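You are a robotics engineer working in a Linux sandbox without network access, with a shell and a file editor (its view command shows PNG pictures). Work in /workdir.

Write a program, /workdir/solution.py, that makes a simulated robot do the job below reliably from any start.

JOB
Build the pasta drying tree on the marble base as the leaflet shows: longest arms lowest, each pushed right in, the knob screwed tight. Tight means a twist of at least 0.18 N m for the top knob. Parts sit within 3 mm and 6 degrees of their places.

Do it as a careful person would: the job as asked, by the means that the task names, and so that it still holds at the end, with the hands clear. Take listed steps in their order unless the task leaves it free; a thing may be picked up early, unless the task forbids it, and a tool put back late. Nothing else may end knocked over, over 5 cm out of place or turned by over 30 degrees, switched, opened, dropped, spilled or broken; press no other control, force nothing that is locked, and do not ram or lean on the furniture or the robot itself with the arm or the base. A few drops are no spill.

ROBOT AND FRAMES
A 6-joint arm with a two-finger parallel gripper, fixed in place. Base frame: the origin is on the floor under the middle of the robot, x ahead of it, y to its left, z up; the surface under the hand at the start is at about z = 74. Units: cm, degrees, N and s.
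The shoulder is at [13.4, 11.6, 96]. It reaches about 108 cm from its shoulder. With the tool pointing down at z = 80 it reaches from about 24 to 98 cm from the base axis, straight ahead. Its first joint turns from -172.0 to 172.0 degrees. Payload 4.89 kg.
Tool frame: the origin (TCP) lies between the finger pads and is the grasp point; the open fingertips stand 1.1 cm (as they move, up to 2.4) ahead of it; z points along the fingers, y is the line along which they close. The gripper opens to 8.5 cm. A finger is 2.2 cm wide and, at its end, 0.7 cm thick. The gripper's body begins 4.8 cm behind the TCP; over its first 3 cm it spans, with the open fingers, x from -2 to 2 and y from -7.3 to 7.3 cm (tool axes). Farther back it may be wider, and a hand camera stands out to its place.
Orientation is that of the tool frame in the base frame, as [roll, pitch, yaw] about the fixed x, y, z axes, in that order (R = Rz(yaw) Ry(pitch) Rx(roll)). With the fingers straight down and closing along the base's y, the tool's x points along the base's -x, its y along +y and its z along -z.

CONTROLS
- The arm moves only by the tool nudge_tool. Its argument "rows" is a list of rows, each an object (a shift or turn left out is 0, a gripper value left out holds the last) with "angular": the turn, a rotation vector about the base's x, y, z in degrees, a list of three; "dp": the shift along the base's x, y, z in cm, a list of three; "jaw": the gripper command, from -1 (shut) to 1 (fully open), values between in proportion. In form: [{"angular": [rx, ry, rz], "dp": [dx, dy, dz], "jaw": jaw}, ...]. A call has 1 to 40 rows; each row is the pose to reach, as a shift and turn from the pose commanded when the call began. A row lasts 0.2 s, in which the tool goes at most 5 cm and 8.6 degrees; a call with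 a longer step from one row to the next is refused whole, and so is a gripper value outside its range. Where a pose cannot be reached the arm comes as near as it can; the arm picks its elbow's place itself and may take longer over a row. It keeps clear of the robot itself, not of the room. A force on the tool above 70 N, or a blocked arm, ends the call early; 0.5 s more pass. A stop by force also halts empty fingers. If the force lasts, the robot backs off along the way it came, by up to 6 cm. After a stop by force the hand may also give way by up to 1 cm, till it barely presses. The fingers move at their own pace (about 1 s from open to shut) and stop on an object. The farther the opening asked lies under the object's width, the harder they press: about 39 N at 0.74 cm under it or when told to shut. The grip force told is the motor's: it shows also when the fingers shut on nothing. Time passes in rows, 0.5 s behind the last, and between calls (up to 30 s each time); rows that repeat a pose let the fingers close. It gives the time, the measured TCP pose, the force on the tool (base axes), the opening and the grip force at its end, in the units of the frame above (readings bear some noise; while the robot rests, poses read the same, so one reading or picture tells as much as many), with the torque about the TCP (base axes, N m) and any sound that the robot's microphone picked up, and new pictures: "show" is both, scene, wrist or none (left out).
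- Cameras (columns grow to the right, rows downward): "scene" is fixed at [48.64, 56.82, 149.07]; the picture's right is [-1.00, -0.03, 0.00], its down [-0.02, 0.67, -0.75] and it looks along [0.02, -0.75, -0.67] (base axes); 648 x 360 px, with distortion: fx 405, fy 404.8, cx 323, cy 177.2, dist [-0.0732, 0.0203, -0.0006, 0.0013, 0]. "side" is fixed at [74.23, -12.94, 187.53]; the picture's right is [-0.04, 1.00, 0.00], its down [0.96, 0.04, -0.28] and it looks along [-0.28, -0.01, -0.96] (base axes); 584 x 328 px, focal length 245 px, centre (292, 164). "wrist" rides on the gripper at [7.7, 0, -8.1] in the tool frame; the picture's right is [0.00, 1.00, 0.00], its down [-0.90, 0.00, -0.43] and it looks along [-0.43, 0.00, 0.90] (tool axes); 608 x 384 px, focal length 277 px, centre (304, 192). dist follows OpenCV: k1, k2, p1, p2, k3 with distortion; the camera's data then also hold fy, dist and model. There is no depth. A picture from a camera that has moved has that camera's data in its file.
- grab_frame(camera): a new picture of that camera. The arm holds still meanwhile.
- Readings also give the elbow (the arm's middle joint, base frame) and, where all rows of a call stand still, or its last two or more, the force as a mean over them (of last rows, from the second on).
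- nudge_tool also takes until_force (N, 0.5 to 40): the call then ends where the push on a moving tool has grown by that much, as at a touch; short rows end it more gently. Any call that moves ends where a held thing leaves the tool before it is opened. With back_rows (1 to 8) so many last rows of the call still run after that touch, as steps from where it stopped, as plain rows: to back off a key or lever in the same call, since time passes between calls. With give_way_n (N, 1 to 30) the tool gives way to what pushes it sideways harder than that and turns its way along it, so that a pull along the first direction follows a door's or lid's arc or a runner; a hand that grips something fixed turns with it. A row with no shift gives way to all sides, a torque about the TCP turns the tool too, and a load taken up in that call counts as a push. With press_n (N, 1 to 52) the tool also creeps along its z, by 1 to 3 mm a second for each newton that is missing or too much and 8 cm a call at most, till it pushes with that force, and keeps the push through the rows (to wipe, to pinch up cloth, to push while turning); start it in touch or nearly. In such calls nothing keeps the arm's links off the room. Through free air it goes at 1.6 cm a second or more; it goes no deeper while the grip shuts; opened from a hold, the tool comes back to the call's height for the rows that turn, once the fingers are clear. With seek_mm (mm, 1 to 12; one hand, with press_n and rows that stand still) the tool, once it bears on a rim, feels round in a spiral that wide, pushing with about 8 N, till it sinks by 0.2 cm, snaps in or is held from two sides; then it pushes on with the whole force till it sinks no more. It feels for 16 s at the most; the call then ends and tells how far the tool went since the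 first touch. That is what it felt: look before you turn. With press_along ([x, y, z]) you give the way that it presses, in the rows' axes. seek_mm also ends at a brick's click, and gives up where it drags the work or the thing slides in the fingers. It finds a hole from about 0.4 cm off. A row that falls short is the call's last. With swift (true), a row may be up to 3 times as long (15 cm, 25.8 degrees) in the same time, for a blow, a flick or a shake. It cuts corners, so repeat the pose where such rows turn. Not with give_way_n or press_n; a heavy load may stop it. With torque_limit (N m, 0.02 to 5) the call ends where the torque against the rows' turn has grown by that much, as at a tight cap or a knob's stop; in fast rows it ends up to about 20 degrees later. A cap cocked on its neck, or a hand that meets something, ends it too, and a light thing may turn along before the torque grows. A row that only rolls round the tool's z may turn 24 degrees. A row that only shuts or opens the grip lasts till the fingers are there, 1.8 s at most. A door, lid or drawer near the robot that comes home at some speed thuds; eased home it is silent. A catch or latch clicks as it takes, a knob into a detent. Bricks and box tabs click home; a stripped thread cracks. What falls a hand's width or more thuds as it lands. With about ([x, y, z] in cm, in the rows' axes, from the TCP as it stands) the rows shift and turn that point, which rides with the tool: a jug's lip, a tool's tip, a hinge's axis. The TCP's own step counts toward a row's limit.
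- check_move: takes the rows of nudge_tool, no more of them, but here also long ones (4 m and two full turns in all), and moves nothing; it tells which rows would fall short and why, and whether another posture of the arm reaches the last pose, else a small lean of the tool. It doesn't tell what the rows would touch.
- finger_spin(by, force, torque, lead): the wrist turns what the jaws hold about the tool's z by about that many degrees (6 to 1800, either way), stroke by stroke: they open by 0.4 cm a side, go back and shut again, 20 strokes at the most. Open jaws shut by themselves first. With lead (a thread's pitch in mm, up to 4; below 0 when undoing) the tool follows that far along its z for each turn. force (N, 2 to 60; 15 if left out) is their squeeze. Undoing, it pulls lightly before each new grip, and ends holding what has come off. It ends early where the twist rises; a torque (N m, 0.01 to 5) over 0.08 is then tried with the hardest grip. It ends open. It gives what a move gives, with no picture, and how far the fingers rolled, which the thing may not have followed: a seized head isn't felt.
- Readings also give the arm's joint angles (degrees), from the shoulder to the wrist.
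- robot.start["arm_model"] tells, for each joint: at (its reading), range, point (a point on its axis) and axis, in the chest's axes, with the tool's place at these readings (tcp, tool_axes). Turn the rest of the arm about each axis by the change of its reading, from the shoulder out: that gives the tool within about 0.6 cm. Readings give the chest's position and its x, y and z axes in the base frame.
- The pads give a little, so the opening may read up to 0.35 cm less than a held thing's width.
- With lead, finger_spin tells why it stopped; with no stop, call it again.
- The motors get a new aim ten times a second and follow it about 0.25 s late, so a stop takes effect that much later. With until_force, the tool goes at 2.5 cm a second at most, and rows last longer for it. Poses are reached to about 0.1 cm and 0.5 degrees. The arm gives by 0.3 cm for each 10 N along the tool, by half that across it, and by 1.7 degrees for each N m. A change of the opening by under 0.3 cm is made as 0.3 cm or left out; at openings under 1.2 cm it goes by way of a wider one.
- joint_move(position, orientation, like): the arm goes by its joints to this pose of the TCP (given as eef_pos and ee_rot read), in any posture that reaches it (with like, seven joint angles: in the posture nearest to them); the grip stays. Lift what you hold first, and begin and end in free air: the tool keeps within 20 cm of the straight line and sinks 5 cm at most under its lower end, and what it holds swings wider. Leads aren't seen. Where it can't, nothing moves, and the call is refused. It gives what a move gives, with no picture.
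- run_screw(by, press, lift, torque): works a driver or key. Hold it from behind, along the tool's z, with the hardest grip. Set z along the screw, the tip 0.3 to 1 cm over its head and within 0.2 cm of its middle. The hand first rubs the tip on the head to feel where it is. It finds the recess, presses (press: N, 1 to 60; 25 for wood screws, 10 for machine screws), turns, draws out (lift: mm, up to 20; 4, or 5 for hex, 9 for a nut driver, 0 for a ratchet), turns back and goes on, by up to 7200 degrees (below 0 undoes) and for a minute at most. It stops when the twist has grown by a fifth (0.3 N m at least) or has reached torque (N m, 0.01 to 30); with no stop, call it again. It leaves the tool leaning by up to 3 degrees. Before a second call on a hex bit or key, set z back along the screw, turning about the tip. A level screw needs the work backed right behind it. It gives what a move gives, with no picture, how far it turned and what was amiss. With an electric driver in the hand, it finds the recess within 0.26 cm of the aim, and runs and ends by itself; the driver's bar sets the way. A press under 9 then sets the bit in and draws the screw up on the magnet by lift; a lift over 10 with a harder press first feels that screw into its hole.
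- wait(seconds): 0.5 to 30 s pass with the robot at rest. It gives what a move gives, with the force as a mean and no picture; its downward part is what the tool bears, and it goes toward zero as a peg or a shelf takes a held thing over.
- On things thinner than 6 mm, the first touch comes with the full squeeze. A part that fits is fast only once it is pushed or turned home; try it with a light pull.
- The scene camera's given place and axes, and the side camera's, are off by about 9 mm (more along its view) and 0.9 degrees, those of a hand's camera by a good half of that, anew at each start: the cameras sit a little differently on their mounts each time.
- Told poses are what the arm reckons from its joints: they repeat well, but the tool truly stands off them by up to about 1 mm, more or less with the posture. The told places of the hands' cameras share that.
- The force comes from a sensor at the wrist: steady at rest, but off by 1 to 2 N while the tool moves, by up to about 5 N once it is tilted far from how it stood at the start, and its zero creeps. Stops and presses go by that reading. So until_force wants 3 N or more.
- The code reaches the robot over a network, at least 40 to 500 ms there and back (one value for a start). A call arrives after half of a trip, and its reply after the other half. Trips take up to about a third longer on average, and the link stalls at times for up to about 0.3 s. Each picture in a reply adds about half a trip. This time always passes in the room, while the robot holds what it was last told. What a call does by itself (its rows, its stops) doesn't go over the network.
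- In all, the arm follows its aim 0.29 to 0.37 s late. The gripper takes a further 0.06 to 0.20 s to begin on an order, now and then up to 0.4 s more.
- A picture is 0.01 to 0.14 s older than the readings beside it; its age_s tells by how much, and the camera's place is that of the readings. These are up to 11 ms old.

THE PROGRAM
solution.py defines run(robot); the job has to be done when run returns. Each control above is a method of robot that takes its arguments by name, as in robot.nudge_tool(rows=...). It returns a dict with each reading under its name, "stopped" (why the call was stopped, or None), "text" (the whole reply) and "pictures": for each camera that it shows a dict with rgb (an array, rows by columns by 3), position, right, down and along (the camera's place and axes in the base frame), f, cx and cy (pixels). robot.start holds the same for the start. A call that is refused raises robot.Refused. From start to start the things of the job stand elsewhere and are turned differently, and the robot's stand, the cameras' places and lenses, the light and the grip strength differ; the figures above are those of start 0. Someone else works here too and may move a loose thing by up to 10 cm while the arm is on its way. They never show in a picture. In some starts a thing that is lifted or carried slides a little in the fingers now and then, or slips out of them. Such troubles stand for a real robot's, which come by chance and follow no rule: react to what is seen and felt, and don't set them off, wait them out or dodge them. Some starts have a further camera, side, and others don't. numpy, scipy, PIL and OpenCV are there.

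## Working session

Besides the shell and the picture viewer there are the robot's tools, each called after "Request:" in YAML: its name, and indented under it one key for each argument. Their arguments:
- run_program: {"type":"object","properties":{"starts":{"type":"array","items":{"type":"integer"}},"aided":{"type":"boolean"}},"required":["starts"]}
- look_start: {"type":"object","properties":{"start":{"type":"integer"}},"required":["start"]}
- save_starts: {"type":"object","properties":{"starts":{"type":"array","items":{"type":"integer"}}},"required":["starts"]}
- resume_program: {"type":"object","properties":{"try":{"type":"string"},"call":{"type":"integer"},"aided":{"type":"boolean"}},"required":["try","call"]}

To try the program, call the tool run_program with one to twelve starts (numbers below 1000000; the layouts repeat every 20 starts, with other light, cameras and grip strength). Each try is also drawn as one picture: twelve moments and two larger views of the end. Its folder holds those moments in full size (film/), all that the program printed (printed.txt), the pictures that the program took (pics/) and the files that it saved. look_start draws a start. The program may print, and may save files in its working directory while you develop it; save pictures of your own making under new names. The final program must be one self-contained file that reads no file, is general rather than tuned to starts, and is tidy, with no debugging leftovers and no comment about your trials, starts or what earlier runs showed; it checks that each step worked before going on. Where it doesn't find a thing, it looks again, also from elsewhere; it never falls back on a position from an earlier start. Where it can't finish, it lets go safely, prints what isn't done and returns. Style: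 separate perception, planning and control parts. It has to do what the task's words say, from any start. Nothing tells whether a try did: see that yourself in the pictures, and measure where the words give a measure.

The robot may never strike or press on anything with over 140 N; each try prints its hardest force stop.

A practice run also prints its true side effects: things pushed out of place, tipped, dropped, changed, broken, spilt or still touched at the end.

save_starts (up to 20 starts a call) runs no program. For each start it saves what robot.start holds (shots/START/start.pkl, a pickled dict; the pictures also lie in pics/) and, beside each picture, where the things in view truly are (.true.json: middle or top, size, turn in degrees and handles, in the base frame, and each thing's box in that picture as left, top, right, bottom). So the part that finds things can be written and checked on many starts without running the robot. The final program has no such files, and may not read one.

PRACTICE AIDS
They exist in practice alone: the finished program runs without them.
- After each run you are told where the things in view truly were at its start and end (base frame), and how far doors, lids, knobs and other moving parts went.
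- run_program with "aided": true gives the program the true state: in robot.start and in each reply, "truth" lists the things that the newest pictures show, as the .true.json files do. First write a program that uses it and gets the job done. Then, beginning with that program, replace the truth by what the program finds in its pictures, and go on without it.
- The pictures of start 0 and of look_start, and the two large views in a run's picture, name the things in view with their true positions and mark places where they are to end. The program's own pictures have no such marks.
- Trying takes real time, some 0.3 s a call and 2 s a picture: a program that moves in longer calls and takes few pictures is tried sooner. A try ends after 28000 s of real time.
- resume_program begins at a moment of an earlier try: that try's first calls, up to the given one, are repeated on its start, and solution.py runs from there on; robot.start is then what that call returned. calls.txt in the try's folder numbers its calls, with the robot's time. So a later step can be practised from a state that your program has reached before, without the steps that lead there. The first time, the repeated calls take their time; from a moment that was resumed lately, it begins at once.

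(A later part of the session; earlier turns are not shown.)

View /workdir/v/ov0.png

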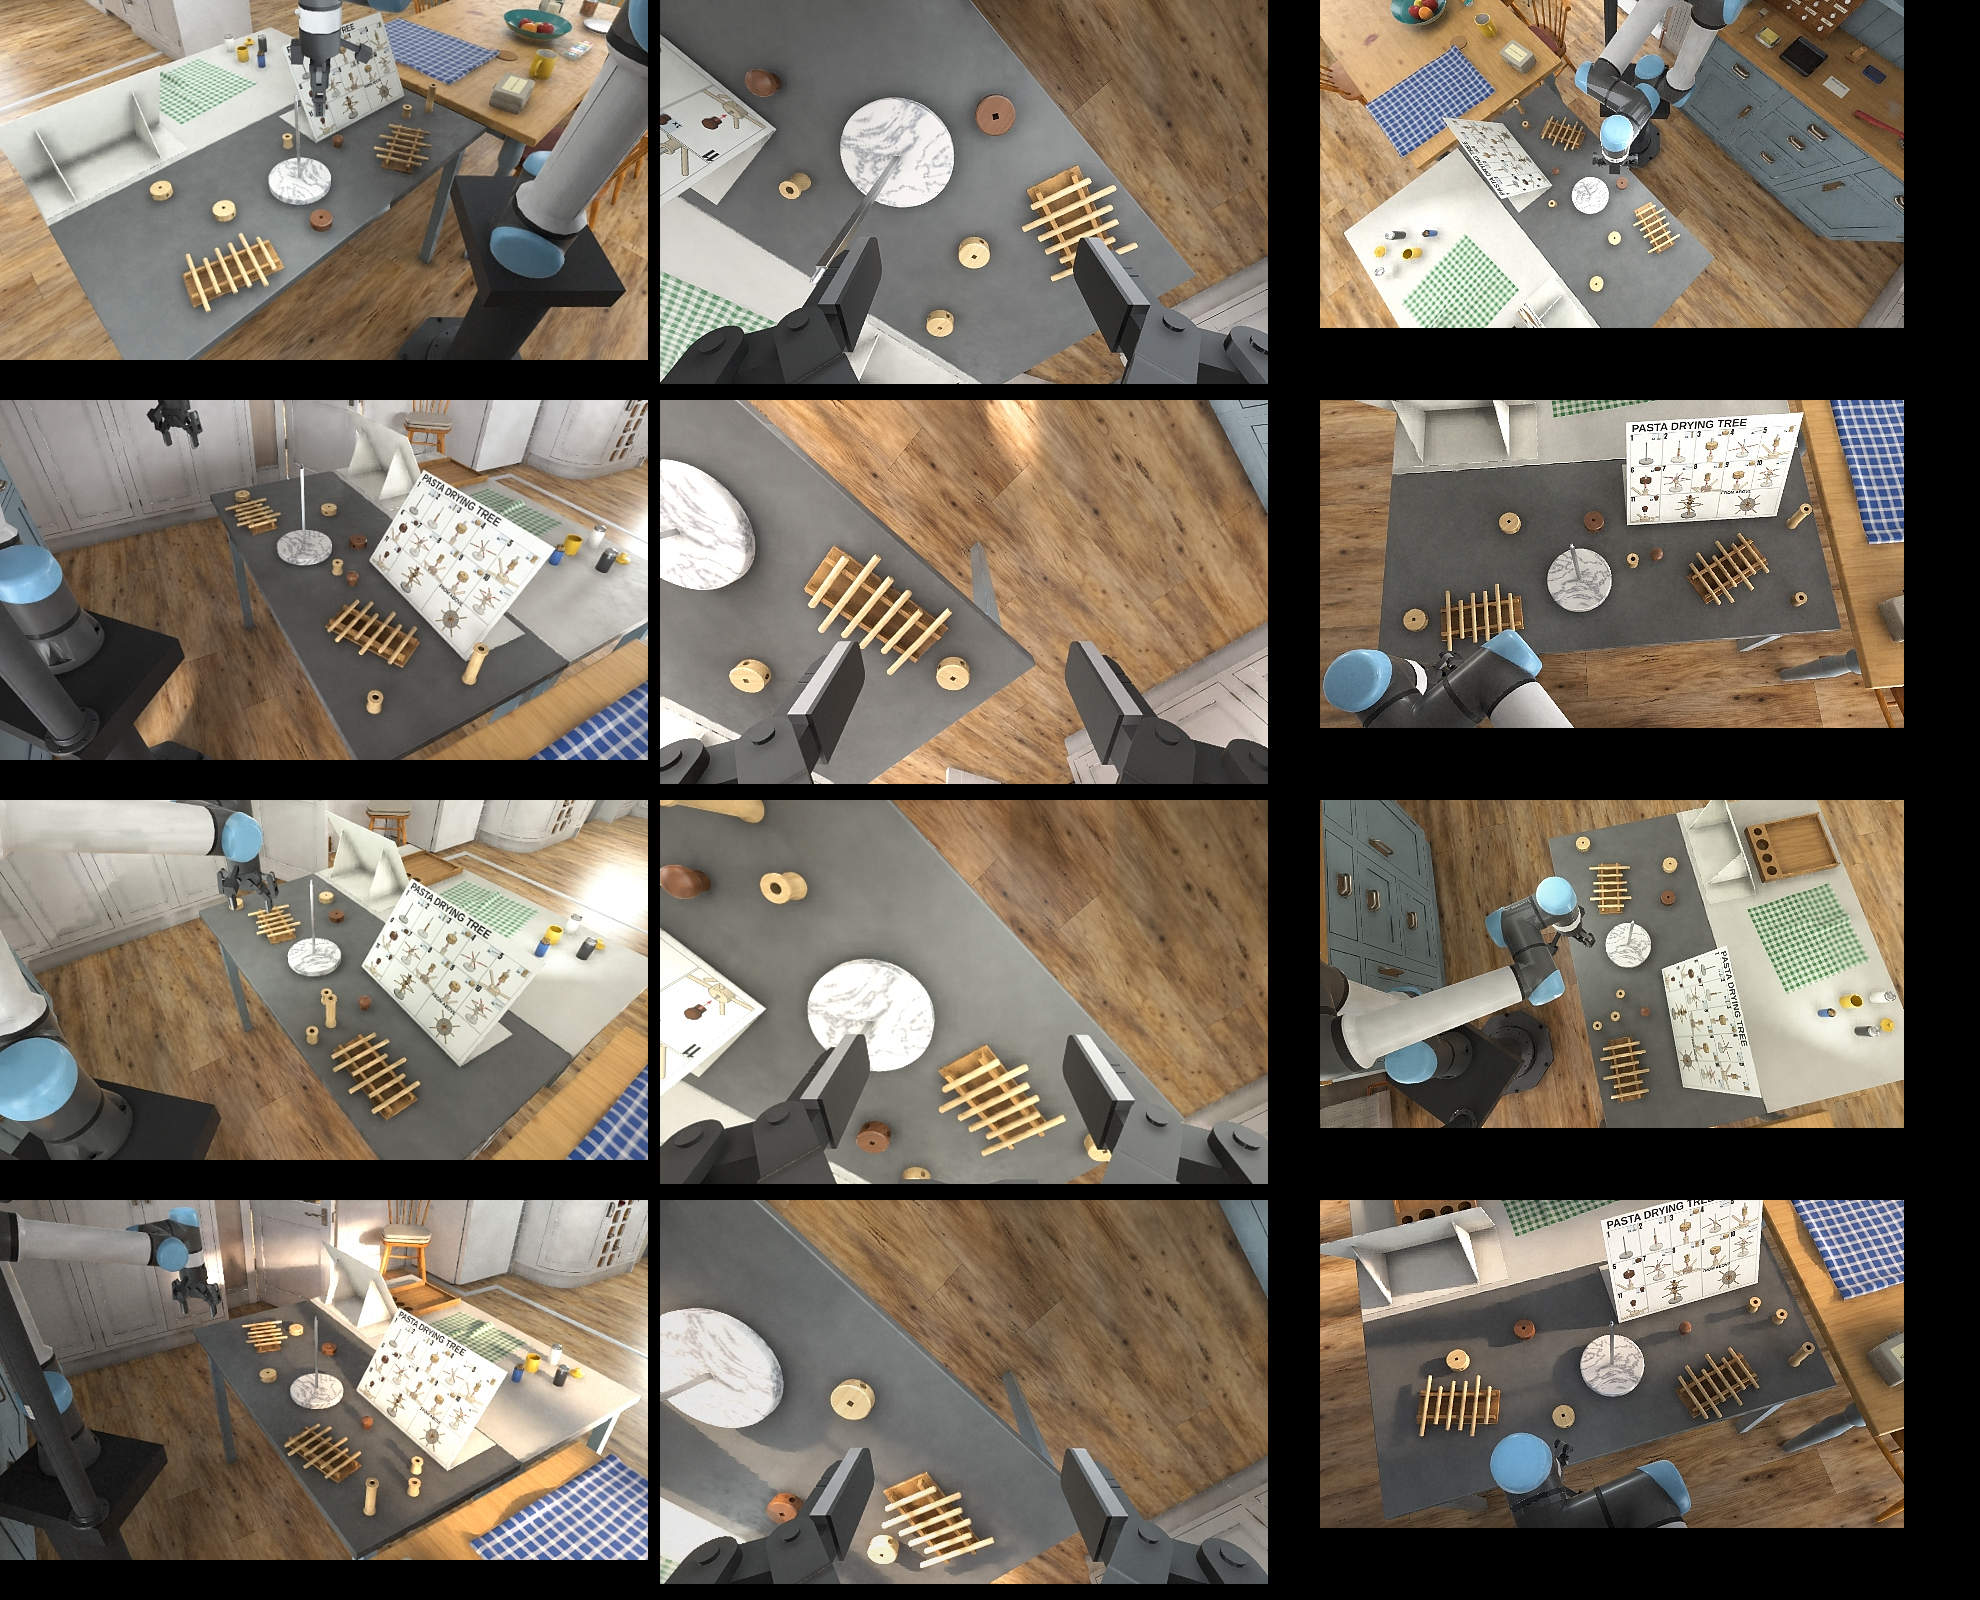

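View /workdir/v/ov4.png

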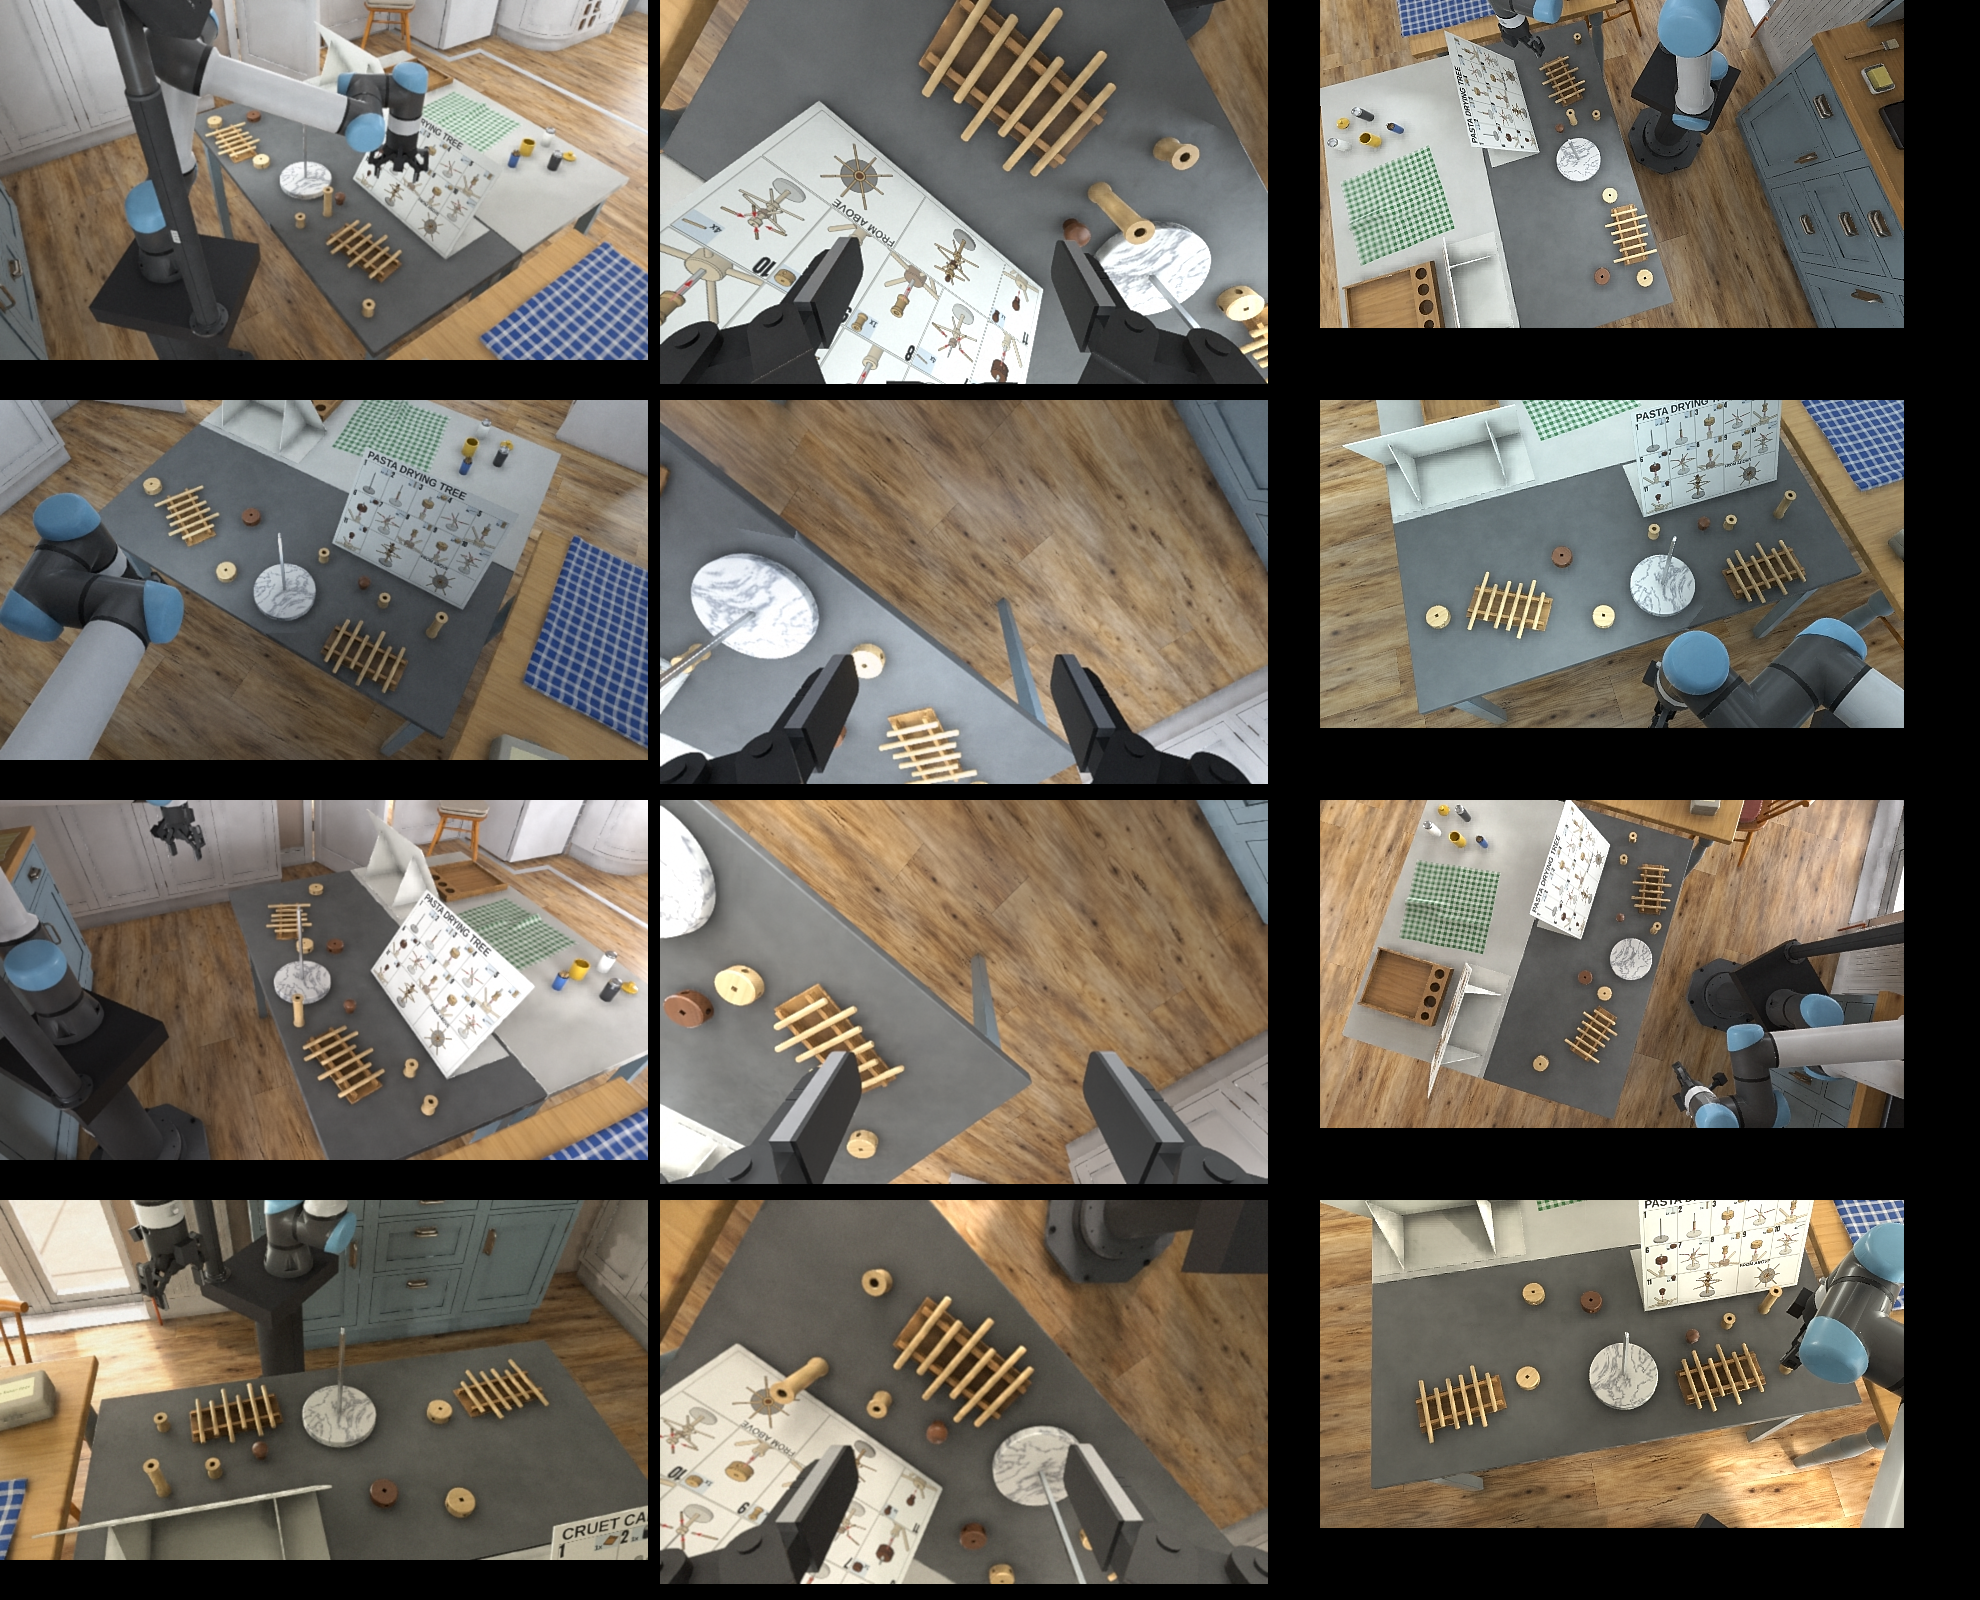

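```bash
cd /workdir; cat > tr.py <<'E'
import json,glob,numpy as np
def truth(s):
    out={}
    for f in glob.glob(f'shots/{s}/pics/*.true.json'):
        for t in json.load(open(f))['things']:
            out[(t['name'],tuple(t['centre']))]=t
    return list(out.values())
if __name__=='__main__':
  for s in range(20):
    T=truth(s)
    print('--',s,len(T))
    print('; '.join(f"{t['name']} {t['centre'][0]:.0f},{t['centre'][1]:.0f} y{t['yaw']:.0f}" for t in sorted(T,key=lambda t:t['name']) if 'arm' not in t['name']))
    if s<4: print('; '.join(f"{t['name']} {t['centre']} y{t['yaw']:.0f}" for t in sorted(T,key=lambda t:t['centre'][0]) if 'arm' in t['name']))
  print({(t['name'],tuple(t['size']),tuple(t['foot_top_z'])) for s in range(20) for t in truth(s)})
E
python3 tr.py
```

```text
-- 0 16
dark hub 51,-9 y-33; long sleeve 15,-62 y-179; marble base 57,-24 y-136; pale hub 76,-12 y151; pale hub 94,-19 y-37; short sleeve 24,-58 y81; short sleeve 62,-41 y151
medium arm [24.3, -47.1, 76.1] y-18; long arm [26.3, -41.1, 76.1] y-18; long arm [28.3, -35.0, 76.1] y-18; medium arm [29.4, -32.0, 76.1] y-18; short arm [63.3, 1.7, 76.1] y-60; long arm [66.1, 3.3, 76.1] y-60; medium arm [68.9, 4.9, 76.1] y-60; medium arm [71.6, 6.5, 76.1] y-60; long arm [77.2, 9.7, 76.1] y-60
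-- 1 16
dark hub 73,-47 y-13; long sleeve 31,-83 y92; marble base 65,-32 y149; pale hub 91,-32 y87; pale hub 90,4 y-125; short sleeve 18,-65 y139; short sleeve 58,-45 y44
medium arm [34.4, -67.9, 76.1] y-17; long arm [36.3, -61.8, 76.1] y-17; long arm [38.1, -55.7, 76.1] y-17; medium arm [39.1, -52.6, 76.1] y-17; short arm [72.5, -14.0, 76.1] y-41; long arm [74.6, -11.6, 76.1] y-41; medium arm [76.7, -9.2, 76.1] y-41; medium arm [78.8, -6.8, 76.1] y-41; long arm [83.0, -1.9, 76.1] y-41
-- 2 16
dark hub 96,-33 y108; long sleeve 46,-40 y-40; marble base 72,-30 y-135; pale hub 109,-27 y55; pale hub 98,7 y127; short sleeve 54,-38 y22; short sleeve 40,-37 y-27
medium arm [27.3, -58.3, 76.1] y-47; long arm [32.0, -53.9, 76.1] y-47; long arm [36.7, -49.6, 76.1] y-47; medium arm [39.1, -47.4, 76.1] y-47; short arm [81.1, -16.5, 76.1] y-56; long arm [83.7, -14.7, 76.1] y-56; medium arm [86.4, -12.9, 76.1] y-56; medium arm [89.0, -11.1, 76.1] y-56; long arm [94.3, -7.5, 76.1] y-56
-- 3 16
dark hub 82,-51 y-37; long sleeve 14,-78 y46; marble base 56,-53 y145; pale hub 60,-35 y140; pale hub 93,-34 y-124; short sleeve 30,-88 y-58; short sleeve 22,-88 y120
medium arm [25.2, -68.9, 76.1] y-31; long arm [28.5, -63.4, 76.1] y-31; long arm [31.9, -57.9, 76.1] y-31; medium arm [33.5, -55.2, 76.1] y-31; short arm [79.0, -27.9, 76.1] y-61; long arm [81.8, -26.4, 76.1] y-61; medium arm [84.6, -24.9, 76.1] y-61; medium arm [87.4, -23.3, 76.1] y-61; long arm [93.0, -20.2, 76.1] y-61
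-- 4 16
dark hub 83,2 y-174; long sleeve 37,-37 y55; marble base 50,-27 y-123; pale hub 56,-10 y27; pale hub 76,16 y-34; short sleeve 5,-53 y134; short sleeve 31,-30 y-151
-- 5 16
dark hub 90,-29 y165; long sleeve 41,-70 y74; marble base 62,-34 y-146; pale hub 72,-19 y22; pale hub 110,0 y62; short sleeve 53,-60 y114; short sleeve 71,-48 y-137
-- 6 16
dark hub 69,-48 y-10; long sleeve 35,-51 y-93; marble base 49,-45 y-41; pale hub 65,-38 y-34; pale hub 101,-26 y98; short sleeve 32,-84 y-77; short sleeve 24,-90 y160
-- 7 16
dark hub 68,-50 y41; long sleeve 30,-75 y71; marble base 50,-38 y33; pale hub 69,-24 y-95; pale hub 82,-43 y46; short sleeve 36,-66 y-156; short sleeve 17,-64 y151
-- 8 16
dark hub 64,-21 y54; long sleeve 33,-67 y144; marble base 50,-36 y-148; pale hub 75,-30 y-8; pale hub 87,-25 y176; short sleeve 45,-62 y-26; short sleeve 58,-49 y133
-- 9 16
dark hub 80,-24 y-123; long sleeve 13,-71 y-53; marble base 60,-39 y124; pale hub 45,-31 y-152; pale hub 74,-31 y-75; short sleeve 44,-56 y175; short sleeve 37,-38 y-66
-- 10 16
dark hub 68,-29 y-180; long sleeve 34,-50 y-130; marble base 52,-47 y-29; pale hub 79,-59 y-155; pale hub 89,-31 y75; short sleeve 48,-66 y-158; short sleeve 38,-80 y-61
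-- 11 16
dark hub 83,-43 y66; long sleeve 56,-38 y72; marble base 66,-30 y46; pale hub 91,-24 y146; pale hub 106,-1 y7; short sleeve 46,-42 y175; short sleeve 76,-39 y120
-- 12 16
dark hub 106,-2 y-96; long sleeve 32,-73 y137; marble base 59,-33 y45; pale hub 84,-32 y-96; pale hub 107,-32 y48; short sleeve 25,-57 y-176; short sleeve 52,-48 y-37
-- 13 16
dark hub 79,-38 y-45; long sleeve 15,-66 y-88; marble base 56,-48 y-141; pale hub 91,-39 y-162; pale hub 76,-58 y-148; short sleeve 34,-74 y158; short sleeve 27,-69 y43
-- 14 16
dark hub 86,-34 y30; long sleeve 58,-50 y46; marble base 61,-27 y-17; pale hub 89,4 y-114; pale hub 106,-21 y-105; short sleeve 36,-69 y155; short sleeve 49,-55 y-178
-- 15 16
dark hub 101,-7 y-66; long sleeve 13,-58 y49; marble base 66,-31 y-113; pale hub 57,-17 y55; pale hub 89,-26 y151; short sleeve 18,-68 y111; short sleeve 45,-30 y114
-- 16 16
dark hub 69,-28 y143; long sleeve 32,-81 y103; marble base 62,-44 y47; pale hub 75,-60 y70; pale hub 87,-36 y132; short sleeve 48,-39 y-21; short sleeve 50,-52 y128
-- 17 16
dark hub 70,-13 y123; long sleeve 23,-54 y-114; marble base 58,-26 y-132; pale hub 110,0 y59; pale hub 87,-28 y111; short sleeve 15,-49 y144; short sleeve 42,-22 y171
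-- 18 16
dark hub 47,-28 y165; long sleeve 42,-49 y-54; marble base 55,-42 y-141; pale hub 78,-41 y150; pale hub 86,-3 y-20; short sleeve 16,-72 y-11; short sleeve 46,-52 y-152
-- 19 16
dark hub 92,-7 y-42; long sleeve 42,-68 y-141; marble base 60,-33 y-133; pale hub 72,-47 y-17; pale hub 91,-25 y-88; short sleeve 28,-69 y-84; short sleeve 23,-76 y14
{('short sleeve', (3.0, 3.0, 3.6), (74.0, 77.6)), ('medium arm', (13.0, 1.0, 1.0), (75.5, 76.7)), ('short arm', (10.0, 1.0, 1.0), (75.5, 76.7)), ('long arm', (16.0, 1.0, 1.0), (75.5, 76.6)), ('long sleeve', (3.0, 3.0, 10.0), (74.0, 84.0)), ('dark hub', (5.6, 5.6, 2.4), (74.0, 76.4)), ('marble base', (17.0, 17.0, 28.1), (74.0, 102.1)), ('pale hub', (5.6, 5.6, 2.4), (74.0, 76.4))}
```

```bash
cd /workdir; python3 -c "
import pickle,numpy as np,cv2
np.set_printoptions(precision=2,suppress=True,linewidth=150)
for s in (0,1,5,12,17):
    d=pickle.load(open(f'shots/{s}/start.pkl','rb'))
    print(s,d['arm_model']['point'],d['arm_model']['range'])
d=pickle.load(open(f'shots/0/start.pkl','rb'))
def ray(p,u,v):
    return p['along']+p['right']*(u-p['cx'])/p['f']+p['down']*(v-p['cy'])/p['f']
def gp(p,u,v,z=74):
    r=ray(p,u,v);return p['position']+r*(z-p['position'][2])/r[2]
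sc=d['pictures']['scene'];sd=d['pictures']['side'];w=d['pictures']['wrist']
print(gp(sc,318,141),gp(sc,403,97),gp(w,115,130),gp(w,103,82,76))
def tri(a,pa,b,pb):
    r1=ray(a,*pa);r2=ray(b,*pb)
    t=np.linalg.lstsq(np.c_[r1,-r2],b['position']-a['position'],rcond=None)[0]
    return a['position']+r1*t[0],b['position']+r2*t[1]
print(tri(sc,(380,12),sd,(124,118)))
print(tri(sc,(286,48),sd,(185,197)))
im=cv2.resize(sc['rgb'][0:180,240:460],None,fx=4,fy=4,interpolation=cv2.INTER_CUBIC)
cv2.imwrite('v/a.png',im[...,::-1])
"

```

```text
0 [[6.0, 0.0, 0.0], [13.44, 11.62, 0.0], [13.44, 11.62, 0.0], [3.54, 2.4, 42.37], [36.07, -18.41, 35.62], [42.91, -7.71, 35.62], [51.34, -13.1, 25.62]] [[-170.0, 170.0], [-95.0, 112.0], [0.0, 0.0], [2.0, 164.0], [-66.0, 273.0], [-170.0, 170.0], [-175.0, 175.0]]
1 [[6.0, 0.0, 0.0], [7.88, 13.67, 0.0], [7.88, 13.67, 0.0], [14.68, -0.48, 41.61], [52.43, -5.66, 32.39], [54.16, 6.92, 32.39], [64.07, 5.56, 22.4]] [[-170.0, 170.0], [-95.0, 112.0], [0.0, 0.0], [2.0, 164.0], [-66.0, 273.0], [-170.0, 170.0], [-175.0, 175.0]]
5 [[6.0, 0.0, 0.0], [11.28, 12.75, 0.0], [11.28, 12.75, 0.0], [0.73, 2.94, 42.07], [35.58, -11.5, 31.43], [40.44, 0.23, 31.43], [49.69, -3.61, 21.44]] [[-170.0, 170.0], [-95.0, 112.0], [0.0, 0.0], [2.0, 164.0], [-66.0, 273.0], [-170.0, 170.0], [-175.0, 175.0]]
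12 [[6.0, 0.0, 0.0], [7.53, 13.72, 0.0], [7.53, 13.72, 0.0], [12.88, -0.06, 41.94], [50.71, -4.28, 32.56], [52.11, 8.35, 32.56], [62.05, 7.24, 22.55]] [[-170.0, 170.0], [-95.0, 112.0], [0.0, 0.0], [2.0, 164.0], [-66.0, 273.0], [-170.0, 170.0], [-175.0, 175.0]]
17 [[6.0, 0.0, 0.0], [9.45, 13.36, 0.0], [9.45, 13.36, 0.0], [3.48, 1.37, 42.41], [38.88, -7.76, 28.27], [42.06, 4.54, 28.27], [51.74, 2.04, 18.27]] [[-170.0, 170.0], [-95.0, 112.0], [0.0, 0.0], [2.0, 164.0], [-66.0, 273.0], [-170.0, 170.0], [-175.0, 175.0]]
[ 53.41 -43.81  74.  ] [ 24.15 -70.96  74.  ] [ 53.18 -41.53  74.  ] [ 46.32 -39.89  76.  ]
(array([ 34.17, -79.98, 100.52]), array([ 33.18, -80.06, 101.05]))
(array([ 62.52, -51.74, 100.31]), array([ 62.76, -51.69, 100.25]))
```

Request:
look_start:
  start: 5

```text
time_s: 0.0
eef_pos: [49.7, -3.59, 103.26]
ee_rot: [180.0, 0.0, -179.9]
force: [0.0, 0.0, 0.0]
torque: [0.0, 0.0, 0.0]
grip_width: 8.53
grasp_force: 0.1
joint angles: [-22.5, -8.1, 0.0, 113.9, 105.8, 90.0, -22.6]
elbow: [0.71, 2.89, 138.08]
chest position: [-0.01, 0.01, 96.0]
chest axes: [[1.0, 0.0004, 0.0], [-0.0004, 1.0, 0.0], [0.0, 0.0, 1.0]]
pictures: runs/002_start5/pics/000_scene.png, runs/002_start5/pics/000_wrist.png, runs/002_start5/pics/000_side.png
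```

```bash
cd /workdir; mkdir -p dev; cat > dev/lib0.py <<'E'
import numpy as np, pickle, cv2
from scipy.spatial.transform import Rotation as Rot
np.set_printoptions(precision=3,suppress=True,linewidth=160)
def unit(v): v=np.asarray(v,float); return v/np.linalg.norm(v)
def rot(v): return Rot.from_rotvec(np.radians(v)).as_matrix()
def rv(R): return np.degrees(Rot.from_matrix(R).as_rotvec())
def eul(e): return Rot.from_euler('xyz',e,degrees=True).as_matrix()
def down(yaw,tilt=0):
    "camera side (tool x) points to azimuth yaw"
    return rot([0,0,yaw])@np.diag([1.,-1,-1])@rot([0,tilt,0])
CAM_P=np.array([7.7,0,-8.1]); CAM_R=np.array([[0,1,0],[-.9026,0,-.4304],[-.4304,0,.9026]]).T
def cam_pose(pos,target,dn):
    a=unit(np.array(target,float)-pos); r=unit(np.cross(dn,a)); d=np.cross(a,r)
    R=np.c_[r,d,a]@CAM_R.T
    return np.array(pos)-R@CAM_P,R
class Arm:
    def __init__(s,robot):
        s.r=robot; s.last=robot.start; s.sync(); s.jaw=1.; s.shots=[]
    def sync(s):
        s.p=np.array(s.last['eef_pos'],float); s.R=eul(s.last['ee_rot'])
    def rows(s,way,step=4.5,turn=8.):
        rows=[];p0,R0=s.p,s.R
        for p,R in way:
            p=np.array(p,float);w=rv(R@R0.T)
            n=max(1,int(np.ceil(max(np.linalg.norm(p-p0)/step,np.linalg.norm(w)/turn))))
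            for i in range(1,n+1):
                rows.append((p0+(p-p0)*i/n,rot(w*i/n)@R0))
            p0,R0=p,R
        return rows
    def go(s,way,jaw=None,step=4.5,turn=8.,hold=0,log=False,**kw):
        if jaw is not None: s.jaw=jaw
        rows=s.rows(way,step,turn); rows+=[rows[-1]]*hold
        while rows:
            ch,rows=rows[:40],rows[40:]
            s.last=s.r.nudge_tool(rows=[dict(dp=(p-s.p).tolist(),angular=rv(R@s.R.T).tolist(),jaw=s.jaw) for p,R in ch],**kw)
            s.p,s.R=ch[-1]
            if log: s.log()
            if s.last['stopped']:
                print('STOP',s.last['stopped']); s.sync(); break
        return s.last
    def log(s,tag=''):
        l=s.last
        print(tag,'t',l['time_s'],'p',l['eef_pos'],'err',np.array(l['eef_pos'])-s.p,rv(eul(l['ee_rot'])@s.R.T),'F',l['force'],'T',l['torque'],'w',l['grip_width'],l['grasp_force'],'q',l['joint angles'])
    def grip(s,jaw,hold=0): return s.go([(s.p,s.R)],jaw=jaw,hold=hold)
    def shot(s,tag='',cam='wrist'):
        r=s.r.grab_frame(camera=cam); pic=dict(r['pictures'][cam]); pic['tag']=tag
        for k in ('eef_pos','ee_rot','grip_width','truth'): pic[k]=r.get(k,s.last.get(k))
        s.shots.append(pic); pickle.dump(s.shots,open('shots.pkl','wb')); return r
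E
cat > dev/e1.py <<'E'
def run(robot):
    a=Arm(robot)
    print(robot.start.keys())
    c=np.array([43.4,-61.3,87.3]); n=unit([-.63,.65,.44]); right=unit([-29.1,-28.3,0]); up=np.cross(n,right)
    if up[2]<0: up=-up
    a.go([(a.p+[0,0,10],a.R)],log=True)
    print(a.last['text'])
    first=True
    for v in (8.5,1,-7):
        for u in ((-12,0,12) if v!=1 else (12,0,-12)):
            t=c+right*u+up*v
            p,R=cam_pose(t+unit(n+[0,0,.25])*17.5,t,np.array([0,0,-1.]))
            if first:
                a.go([([35,-45,115],down(135))],log=True); first=False
            a.go([(p,R)],log=True,hold=1)
            r=a.shot()
    print(r.keys(), r['text'])
    a.go([([35,-45,115],down(135))],log=True)
E
cat dev/lib0.py dev/e1.py > solution.py
```

```text
(no output)
```

Request:
run_program:
  starts: [0]
  aided: true

```text
start 0: the program ran to its end; ended at 32 s after 21 calls; force stops 0; side effects: none; picture: runs/003_start0/film.png
truly, at the start (base frame, cm): marble base middle [57.3, -23.8, 88.0], turned -136.0 degrees; long sleeve middle [15.4, -61.5, 79.0], turned -179.0 degrees; pale hub middle [75.7, -11.9, 75.2], turned 151.0 degrees; long arm middle [77.2, 9.7, 76.1], turned -60.0 degrees; long arm middle [28.3, -35.0, 76.1], turned -18.0 degrees; long arm middle [66.1, 3.3, 76.1], turned -60.0 degrees; long arm middle [26.3, -41.1, 76.1], turned -18.0 degrees; short sleeve middle [23.6, -58.0, 75.8], turned 81.0 degrees; dark hub middle [51.0, -9.3, 75.2], turned -33.0 degrees; medium arm middle [71.6, 6.5, 76.1], turned -60.0 degrees; medium arm middle [24.3, -47.1, 76.1], turned -18.0 degrees; medium arm middle [29.4, -32.0, 76.1], turned -18.0 degrees; medium arm middle [68.9, 4.9, 76.1], turned -60.0 degrees; short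 sleeve middle [62.0, -40.6, 75.8], turned 151.0 degrees; pale hub middle [94.3, -18.7, 75.2], turned -37.0 degrees; short arm middle [63.3, 1.7, 76.1], turned -60.0 degrees
truly, at the end (base frame, cm): marble base middle [57.3, -23.8, 88.0], turned -136.0 degrees; long sleeve middle [15.4, -61.5, 79.0], turned -179.0 degrees; pale hub middle [75.7, -11.9, 75.2], turned 151.0 degrees; long arm middle [77.2, 9.7, 76.1], turned -60.0 degrees; long arm middle [24.5, -41.3, 76.1], turned -3.0 degrees; long arm middle [66.1, 3.3, 76.1], turned -60.0 degrees; long arm middle [24.1, -47.6, 76.1], turned -3.0 degrees; short sleeve middle [23.6, -58.0, 75.8], turned 81.0 degrees; dark hub middle [51.0, -9.3, 75.2], turned -33.0 degrees; medium arm middle [71.6, 6.5, 76.1], turned -60.0 degrees; medium arm middle [23.7, -54.0, 76.1], turned -3.0 degrees; medium arm middle [24.1, -37.7, 76.3], turned 5.0 degrees; medium arm middle [68.9, 4.9, 76.1], turned -60.0 degrees; short sleeve middle [62.0, -40.6, 75.8], turned 151.0 degrees; pale hub middle [94.3, -18.7, 75.2], turned -37.0 degrees; short arm middle [63.3, 1.7, 76.1], turned -60.0 degrees
.0, 90.4, 85.3, 90.0, -32.6]
elbow: [3.09, 2.69, 138.3]
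joints allow a turn about the tool's z of: [200.0, -140.0]
chest position: [-0.0, 0.0, 96.01]
chest axes: [[1.0, 0.0, 0.0], [0.0, 1.0, 0.0], [0.0, 0.0, 1.0]]
 t 4.0 p [34.99, -45.04, 114.93] err [-0.01 -0.04 -0.07] [-0.141 -0.141  0.   ] F [-0.3, 0.4, 0.5] T [-0.05, -0.04, -0.02] w 8.53 0.2 q [-71.8, 3.5, 0.0, 85.5, 89.1, 89.9, -26.8]
 t 9.4 p [48.49, -49.8, 97.53] err [-0.838  0.365  1.164] [ 5.218 -5.45  -8.976] F [-2.8, 3.1, -1.7] T [-0.5, -0.21, -0.06] w 8.53 0.0 q [-66.1, 36.5, 0.0, 125.3, 239.2, 77.4, -175.1]
 t 11.3 p [42.19, -56.1, 97.57] err [1.465 2.431 1.204] [ 5.758 -7.44  -9.463] F [-2.1, 3.3, -2.3] T [-0.56, -0.22, -0.19] w 8.53 0.0 q [-77.3, 37.7, 0.0, 123.2, 238.4, 66.6, -175.5]
 t 13.3 p [34.49, -63.75, 97.52] err [2.368 3.147 1.154] [ 5.967 -9.836 -9.959] F [-2.3, 3.4, -2.0] T [-0.51, -0.2, -0.16] w 8.53 0.2 q [-88.8, 40.7, 0.0, 116.8, 235.2, 55.5, -175.4]
 t 15.1 p [32.26, -61.41, 90.77] err [2.423 3.137 1.149] [  5.946 -10.374 -10.397] F [-2.6, 3.1, -1.9] T [-0.5, -0.2, -0.08] w 8.53 0.0 q [-91.5, 49.5, 0.0, 119.8, 247.0, 53.3, -175.4]
 t 17.1 p [40.79, -53.02, 90.78] err [2.351 3.161 1.159] [ 5.967 -9.836 -9.959] F [-3.2, 2.7, -2.0] T [-0.52, -0.25, 0.02] w 8.53 0.2 q [-78.3, 48.4, 0.0, 126.3, 253.6, 65.8, -173.0]
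 t 19.2 p [49.43, -44.62, 90.75] err [2.388 3.194 1.129] [  5.963  -9.815 -10.056] F [-3.4, 3.4, -2.2] T [-0.56, -0.27, -0.03] w 8.53 0.0 q [-61.1, 48.3, 0.0, 127.4, 255.6, 82.7, -169.8]
 t 21.7 p [47.44, -42.97, 88.32] err [2.836 2.337 5.894] [  5.612 -10.061 -10.153] F [-2.4, 2.9, -2.6] T [-0.58, -0.27, -0.1] w 8.53 0.1 q [-62.6, 52.8, 0.0, 130.0, 263.1, 81.4, -170.0]
STOP stopped in row 3: the arm was blocked (forearm on something outside); the commanded pose is now the measured one
 t 23.4 p [43.26, -46.89, 86.12] err [7.259 6.783 3.694] [ 4.129 -7.553 -6.768] F [-2.2, 3.2, -1.9] T [-0.5, -0.2, -0.16] w 8.53 0.0 q [-73.7, 56.5, 0.0, 129.1, 264.8, 67.7, -175.6]
 t 26.1 p [37.13, -53.19, 87.39] err [9.732 8.85  4.964] [ 3.911 -9.994 -7.338] F [-2.8, 3.2, -2.4] T [-0.54, -0.26, -0.1] w 8.53 0.0 q [-85.4, 55.3, 0.0, 126.2, 261.6, 56.4, -175.3]
STOP stopped in row 4: the arm was blocked; the commanded pose is now the measured one
dict_keys(['stopped', 'text', 'taken', 'truth', 'pictures']) taken
 t 31.5 p [35.0, -45.03, 115.03] err [ 0.   -0.03  0.03] [-0.071  0.071 -0.2  ] F [-0.4, -0.6, 0.1] T [0.08, -0.04, -0.02] w 8.53 0.2 q [-71.6, 3.6, 0.0, 85.2, 88.8, 90.1, -26.5]
```

```bash
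cd /workdir; ls runs/003_start0 runs/003_start0/*/ | head -80; cat runs/003_start0/calls.txt | head -8; head -20 runs/003_start0/printed.txt; python3 -c "
import pickle,cv2,numpy as np
S=pickle.load(open('runs/003_start0/shots.pkl','rb'))
for i,s in enumerate(S): cv2.imwrite(f'v/l{i}.png',cv2.resize(s['rgb'],None,fx=2,fy=2,interpolation=cv2.INTER_CUBIC)[...,::-1])
cv2.imwrite('v/a.png',np.vstack([np.hstack([s['rgb'] for s in S[i*3:i*3+3]]) for i in range(3)])[...,::-1])
"
```

```text
runs/003_start0:
calls.txt
film
film.png
pics
printed.txt
shots.pkl
solution.py

runs/003_start0/film/:
00_0s.png
01_0s.png
02_9s.png
03_9s.png
04_15s.png
05_15s.png
06_22s.png
07_22s.png
08_32s.png
09_32s.png
10_32s.png
11_32s.png

runs/003_start0/pics/:
000_scene.json
000_scene.png
000_side.json
000_side.png
000_wrist.json
000_wrist.png
005_wrist.json
005_wrist.png
007_wrist.json
007_wrist.png
009_wrist.json
009_wrist.png
012_wrist.json
012_wrist.png
014_wrist.json
014_wrist.png
016_wrist.json
016_wrist.png
019_wrist.json
019_wrist.png
021_wrist.json
021_wrist.png
023_wrist.json
023_wrist.png
1 1.4 s nudge_tool
2 4.0 s nudge_tool
3 9.4 s nudge_tool
4 9.6 s grab_frame
5 11.3 s nudge_tool
6 11.5 s grab_frame
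7 13.3 s nudge_tool
8 13.5 s grab_frame
dict_keys(['stopped', 'text', 'time_s', 'eef_pos', 'ee_rot', 'force', 'torque', 'grip_width', 'grasp_force', 'joint angles', 'elbow', 'chest position', 'chest axes', 'truth', 'pictures', 'arm_model'])
 t 1.4 p [51.36, -13.1, 117.44] err [ 0.04 -0.01  0.01] [-0.1 -0.1  0.1] F [-0.2, 0.2, 0.1] T [-0.03, -0.02, -0.03] w 8.53 0.1 q [-32.6, -5.2, 0.0, 90.4, 85.3, 90.0, -32.6]
time_s: 1.4
eef_pos: [51.36, -13.1, 117.44]
ee_rot: [-179.9, 0.1, -179.9]
force: [-0.2, 0.2, 0.1]
torque: [-0.03, -0.02, -0.03]
grip_width: 8.53
grasp_force: 0.1
joint angles: [-32.6, -5.2, 0.0, 90.4, 85.3, 90.0, -32.6]
elbow: [3.09, 2.69, 138.3]
joints allow a turn about the tool's z of: [200.0, -140.0]
chest position: [-0.0, 0.0, 96.01]
chest axes: [[1.0, 0.0, 0.0], [0.0, 1.0, 0.0], [0.0, 0.0, 1.0]]
 t 4.0 p [34.99, -45.04, 114.93] err [-0.01 -0.04 -0.07] [-0.141 -0.141  0.   ] F [-0.3, 0.4, 0.5] T [-0.05, -0.04, -0.02] w 8.53 0.2 q [-71.8, 3.5, 0.0, 85.5, 89.1, 89.9, -26.8]
 t 9.4 p [48.49, -49.8, 97.53] err [-0.838  0.365  1.164] [ 5.218 -5.45  -8.976] F [-2.8, 3.1, -1.7] T [-0.5, -0.21, -0.06] w 8.53 0.0 q [-66.1, 36.5, 0.0, 125.3, 239.2, 77.4, -175.1]
 t 11.3 p [42.19, -56.1, 97.57] err [1.465 2.431 1.204] [ 5.758 -7.44  -9.463] F [-2.1, 3.3, -2.3] T [-0.56, -0.22, -0.19] w 8.53 0.0 q [-77.3, 37.7, 0.0, 123.2, 238.4, 66.6, -175.5]
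 t 13.3 p [34.49, -63.75, 97.52] err [2.368 3.147 1.154] [ 5.967 -9.836 -9.959] F [-2.3, 3.4, -2.0] T [-0.51, -0.2, -0.16] w 8.53 0.2 q [-88.8, 40.7, 0.0, 116.8, 235.2, 55.5, -175.4]
 t 15.1 p [32.26, -61.41, 90.77] err [2.423 3.137 1.149] [  5.946 -10.374 -10.397] F [-2.6, 3.1, -1.9] T [-0.5, -0.2, -0.08] w 8.53 0.0 q [-91.5, 49.5, 0.0, 119.8, 247.0, 53.3, -175.4]
 t 17.1 p [40.79, -53.02, 90.78] err [2.351 3.161 1.159] [ 5.967 -9.836 -9.959] F [-3.2, 2.7, -2.0] T [-0.52, -0.25, 0.02] w 8.53 0.2 q [-78.3, 48.4, 0.0, 126.3, 253.6, 65.8, -173.0]
```

View /workdir/v/a.png

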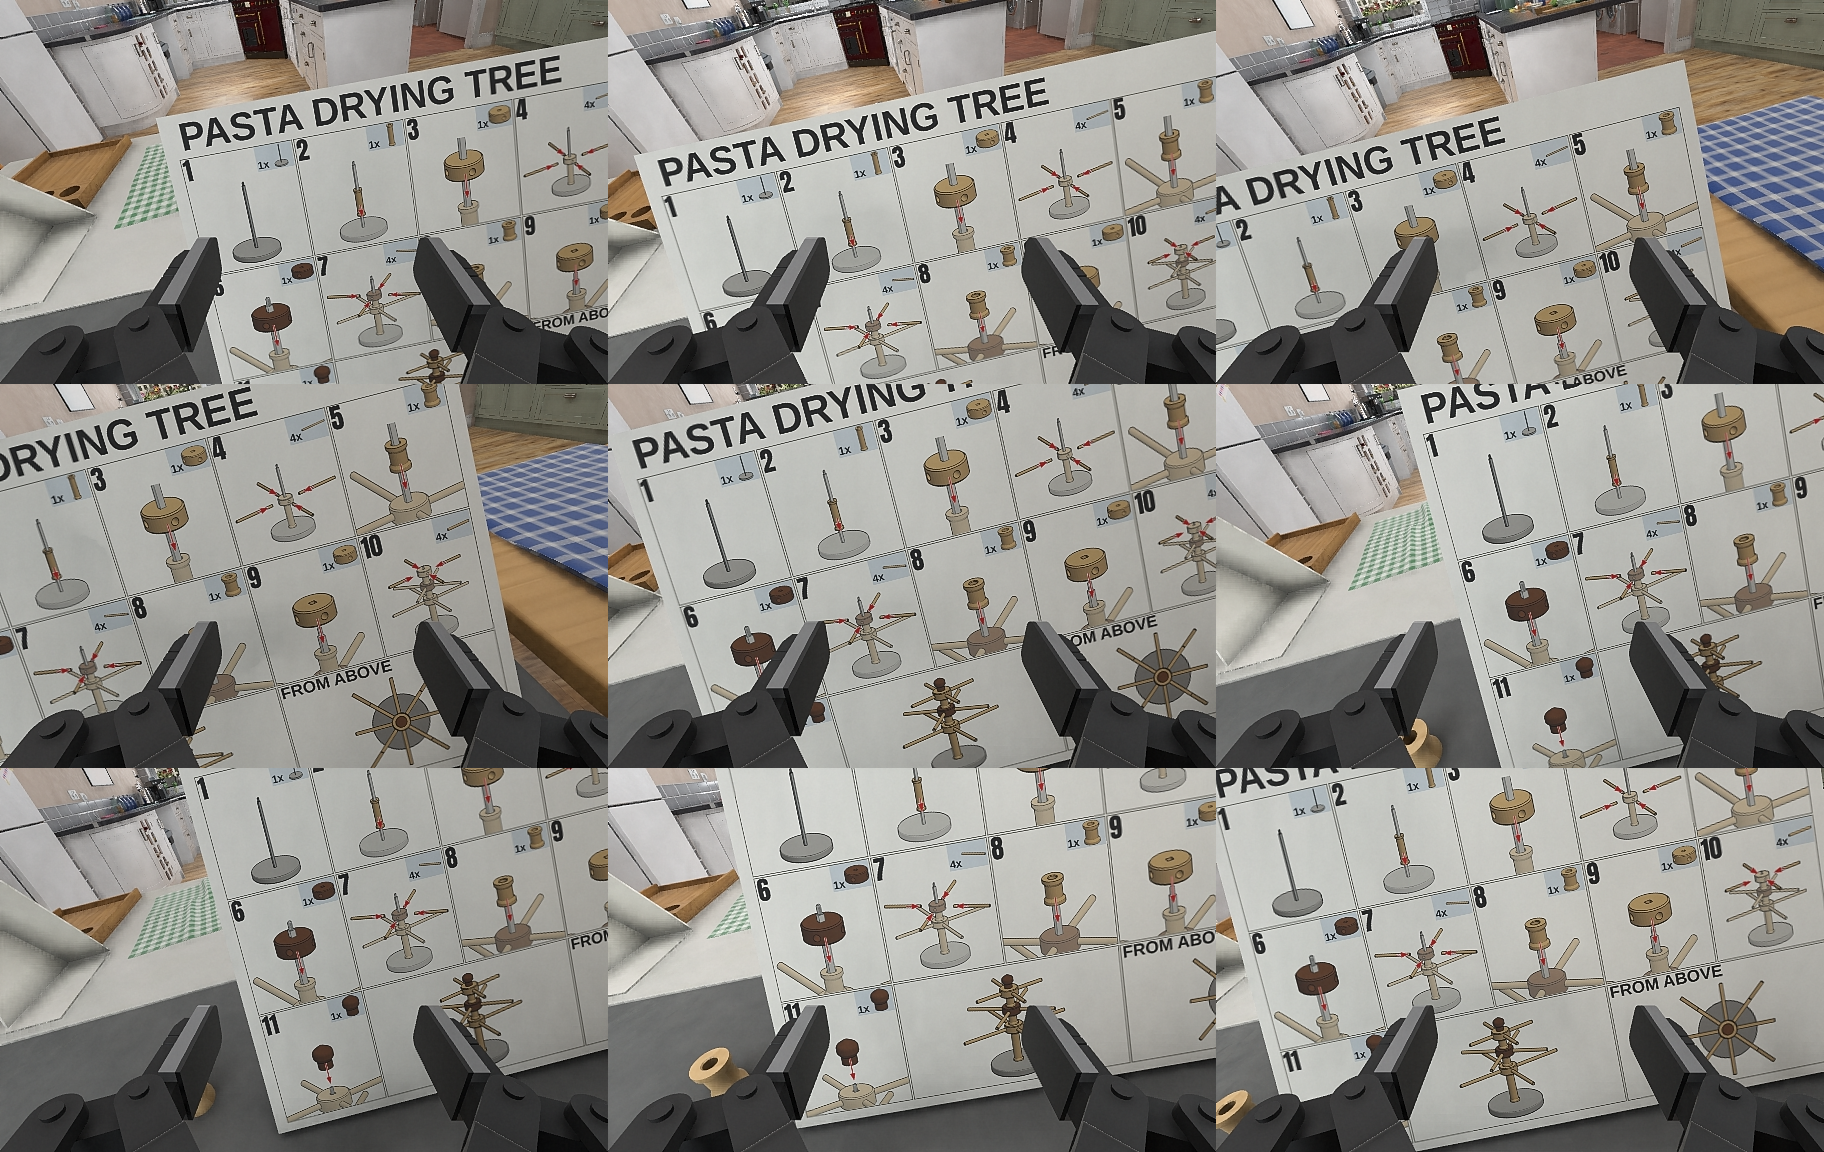

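```bash
cd /workdir; python3 -c "
import pickle,cv2,numpy as np
S=pickle.load(open('runs/003_start0/shots.pkl','rb'))
def c(i,x,y,w=130,h=130,k=4): return cv2.resize(S[i]['rgb'][y:y+h,x:x+w],None,fx=k,fy=k,interpolation=cv2.INTER_CUBIC)
im=np.vstack([np.hstack([c(3,100,60),c(3,220,40),c(3,250,155)]),np.hstack([c(8,235,230),c(8,450,200),c(7,180,225)])])
cv2.imwrite('v/a.png',im[...,::-1])
from tr import truth
print({(t['name'],t['tilt']) for s in range(20) for t in truth(s)})
"
```

```text
{('pale hub', 0), ('marble base', 0), ('medium arm', 7), ('short arm', 7), ('long sleeve', 0), ('short sleeve', 0), ('long arm', 6), ('dark hub', 0)}
```

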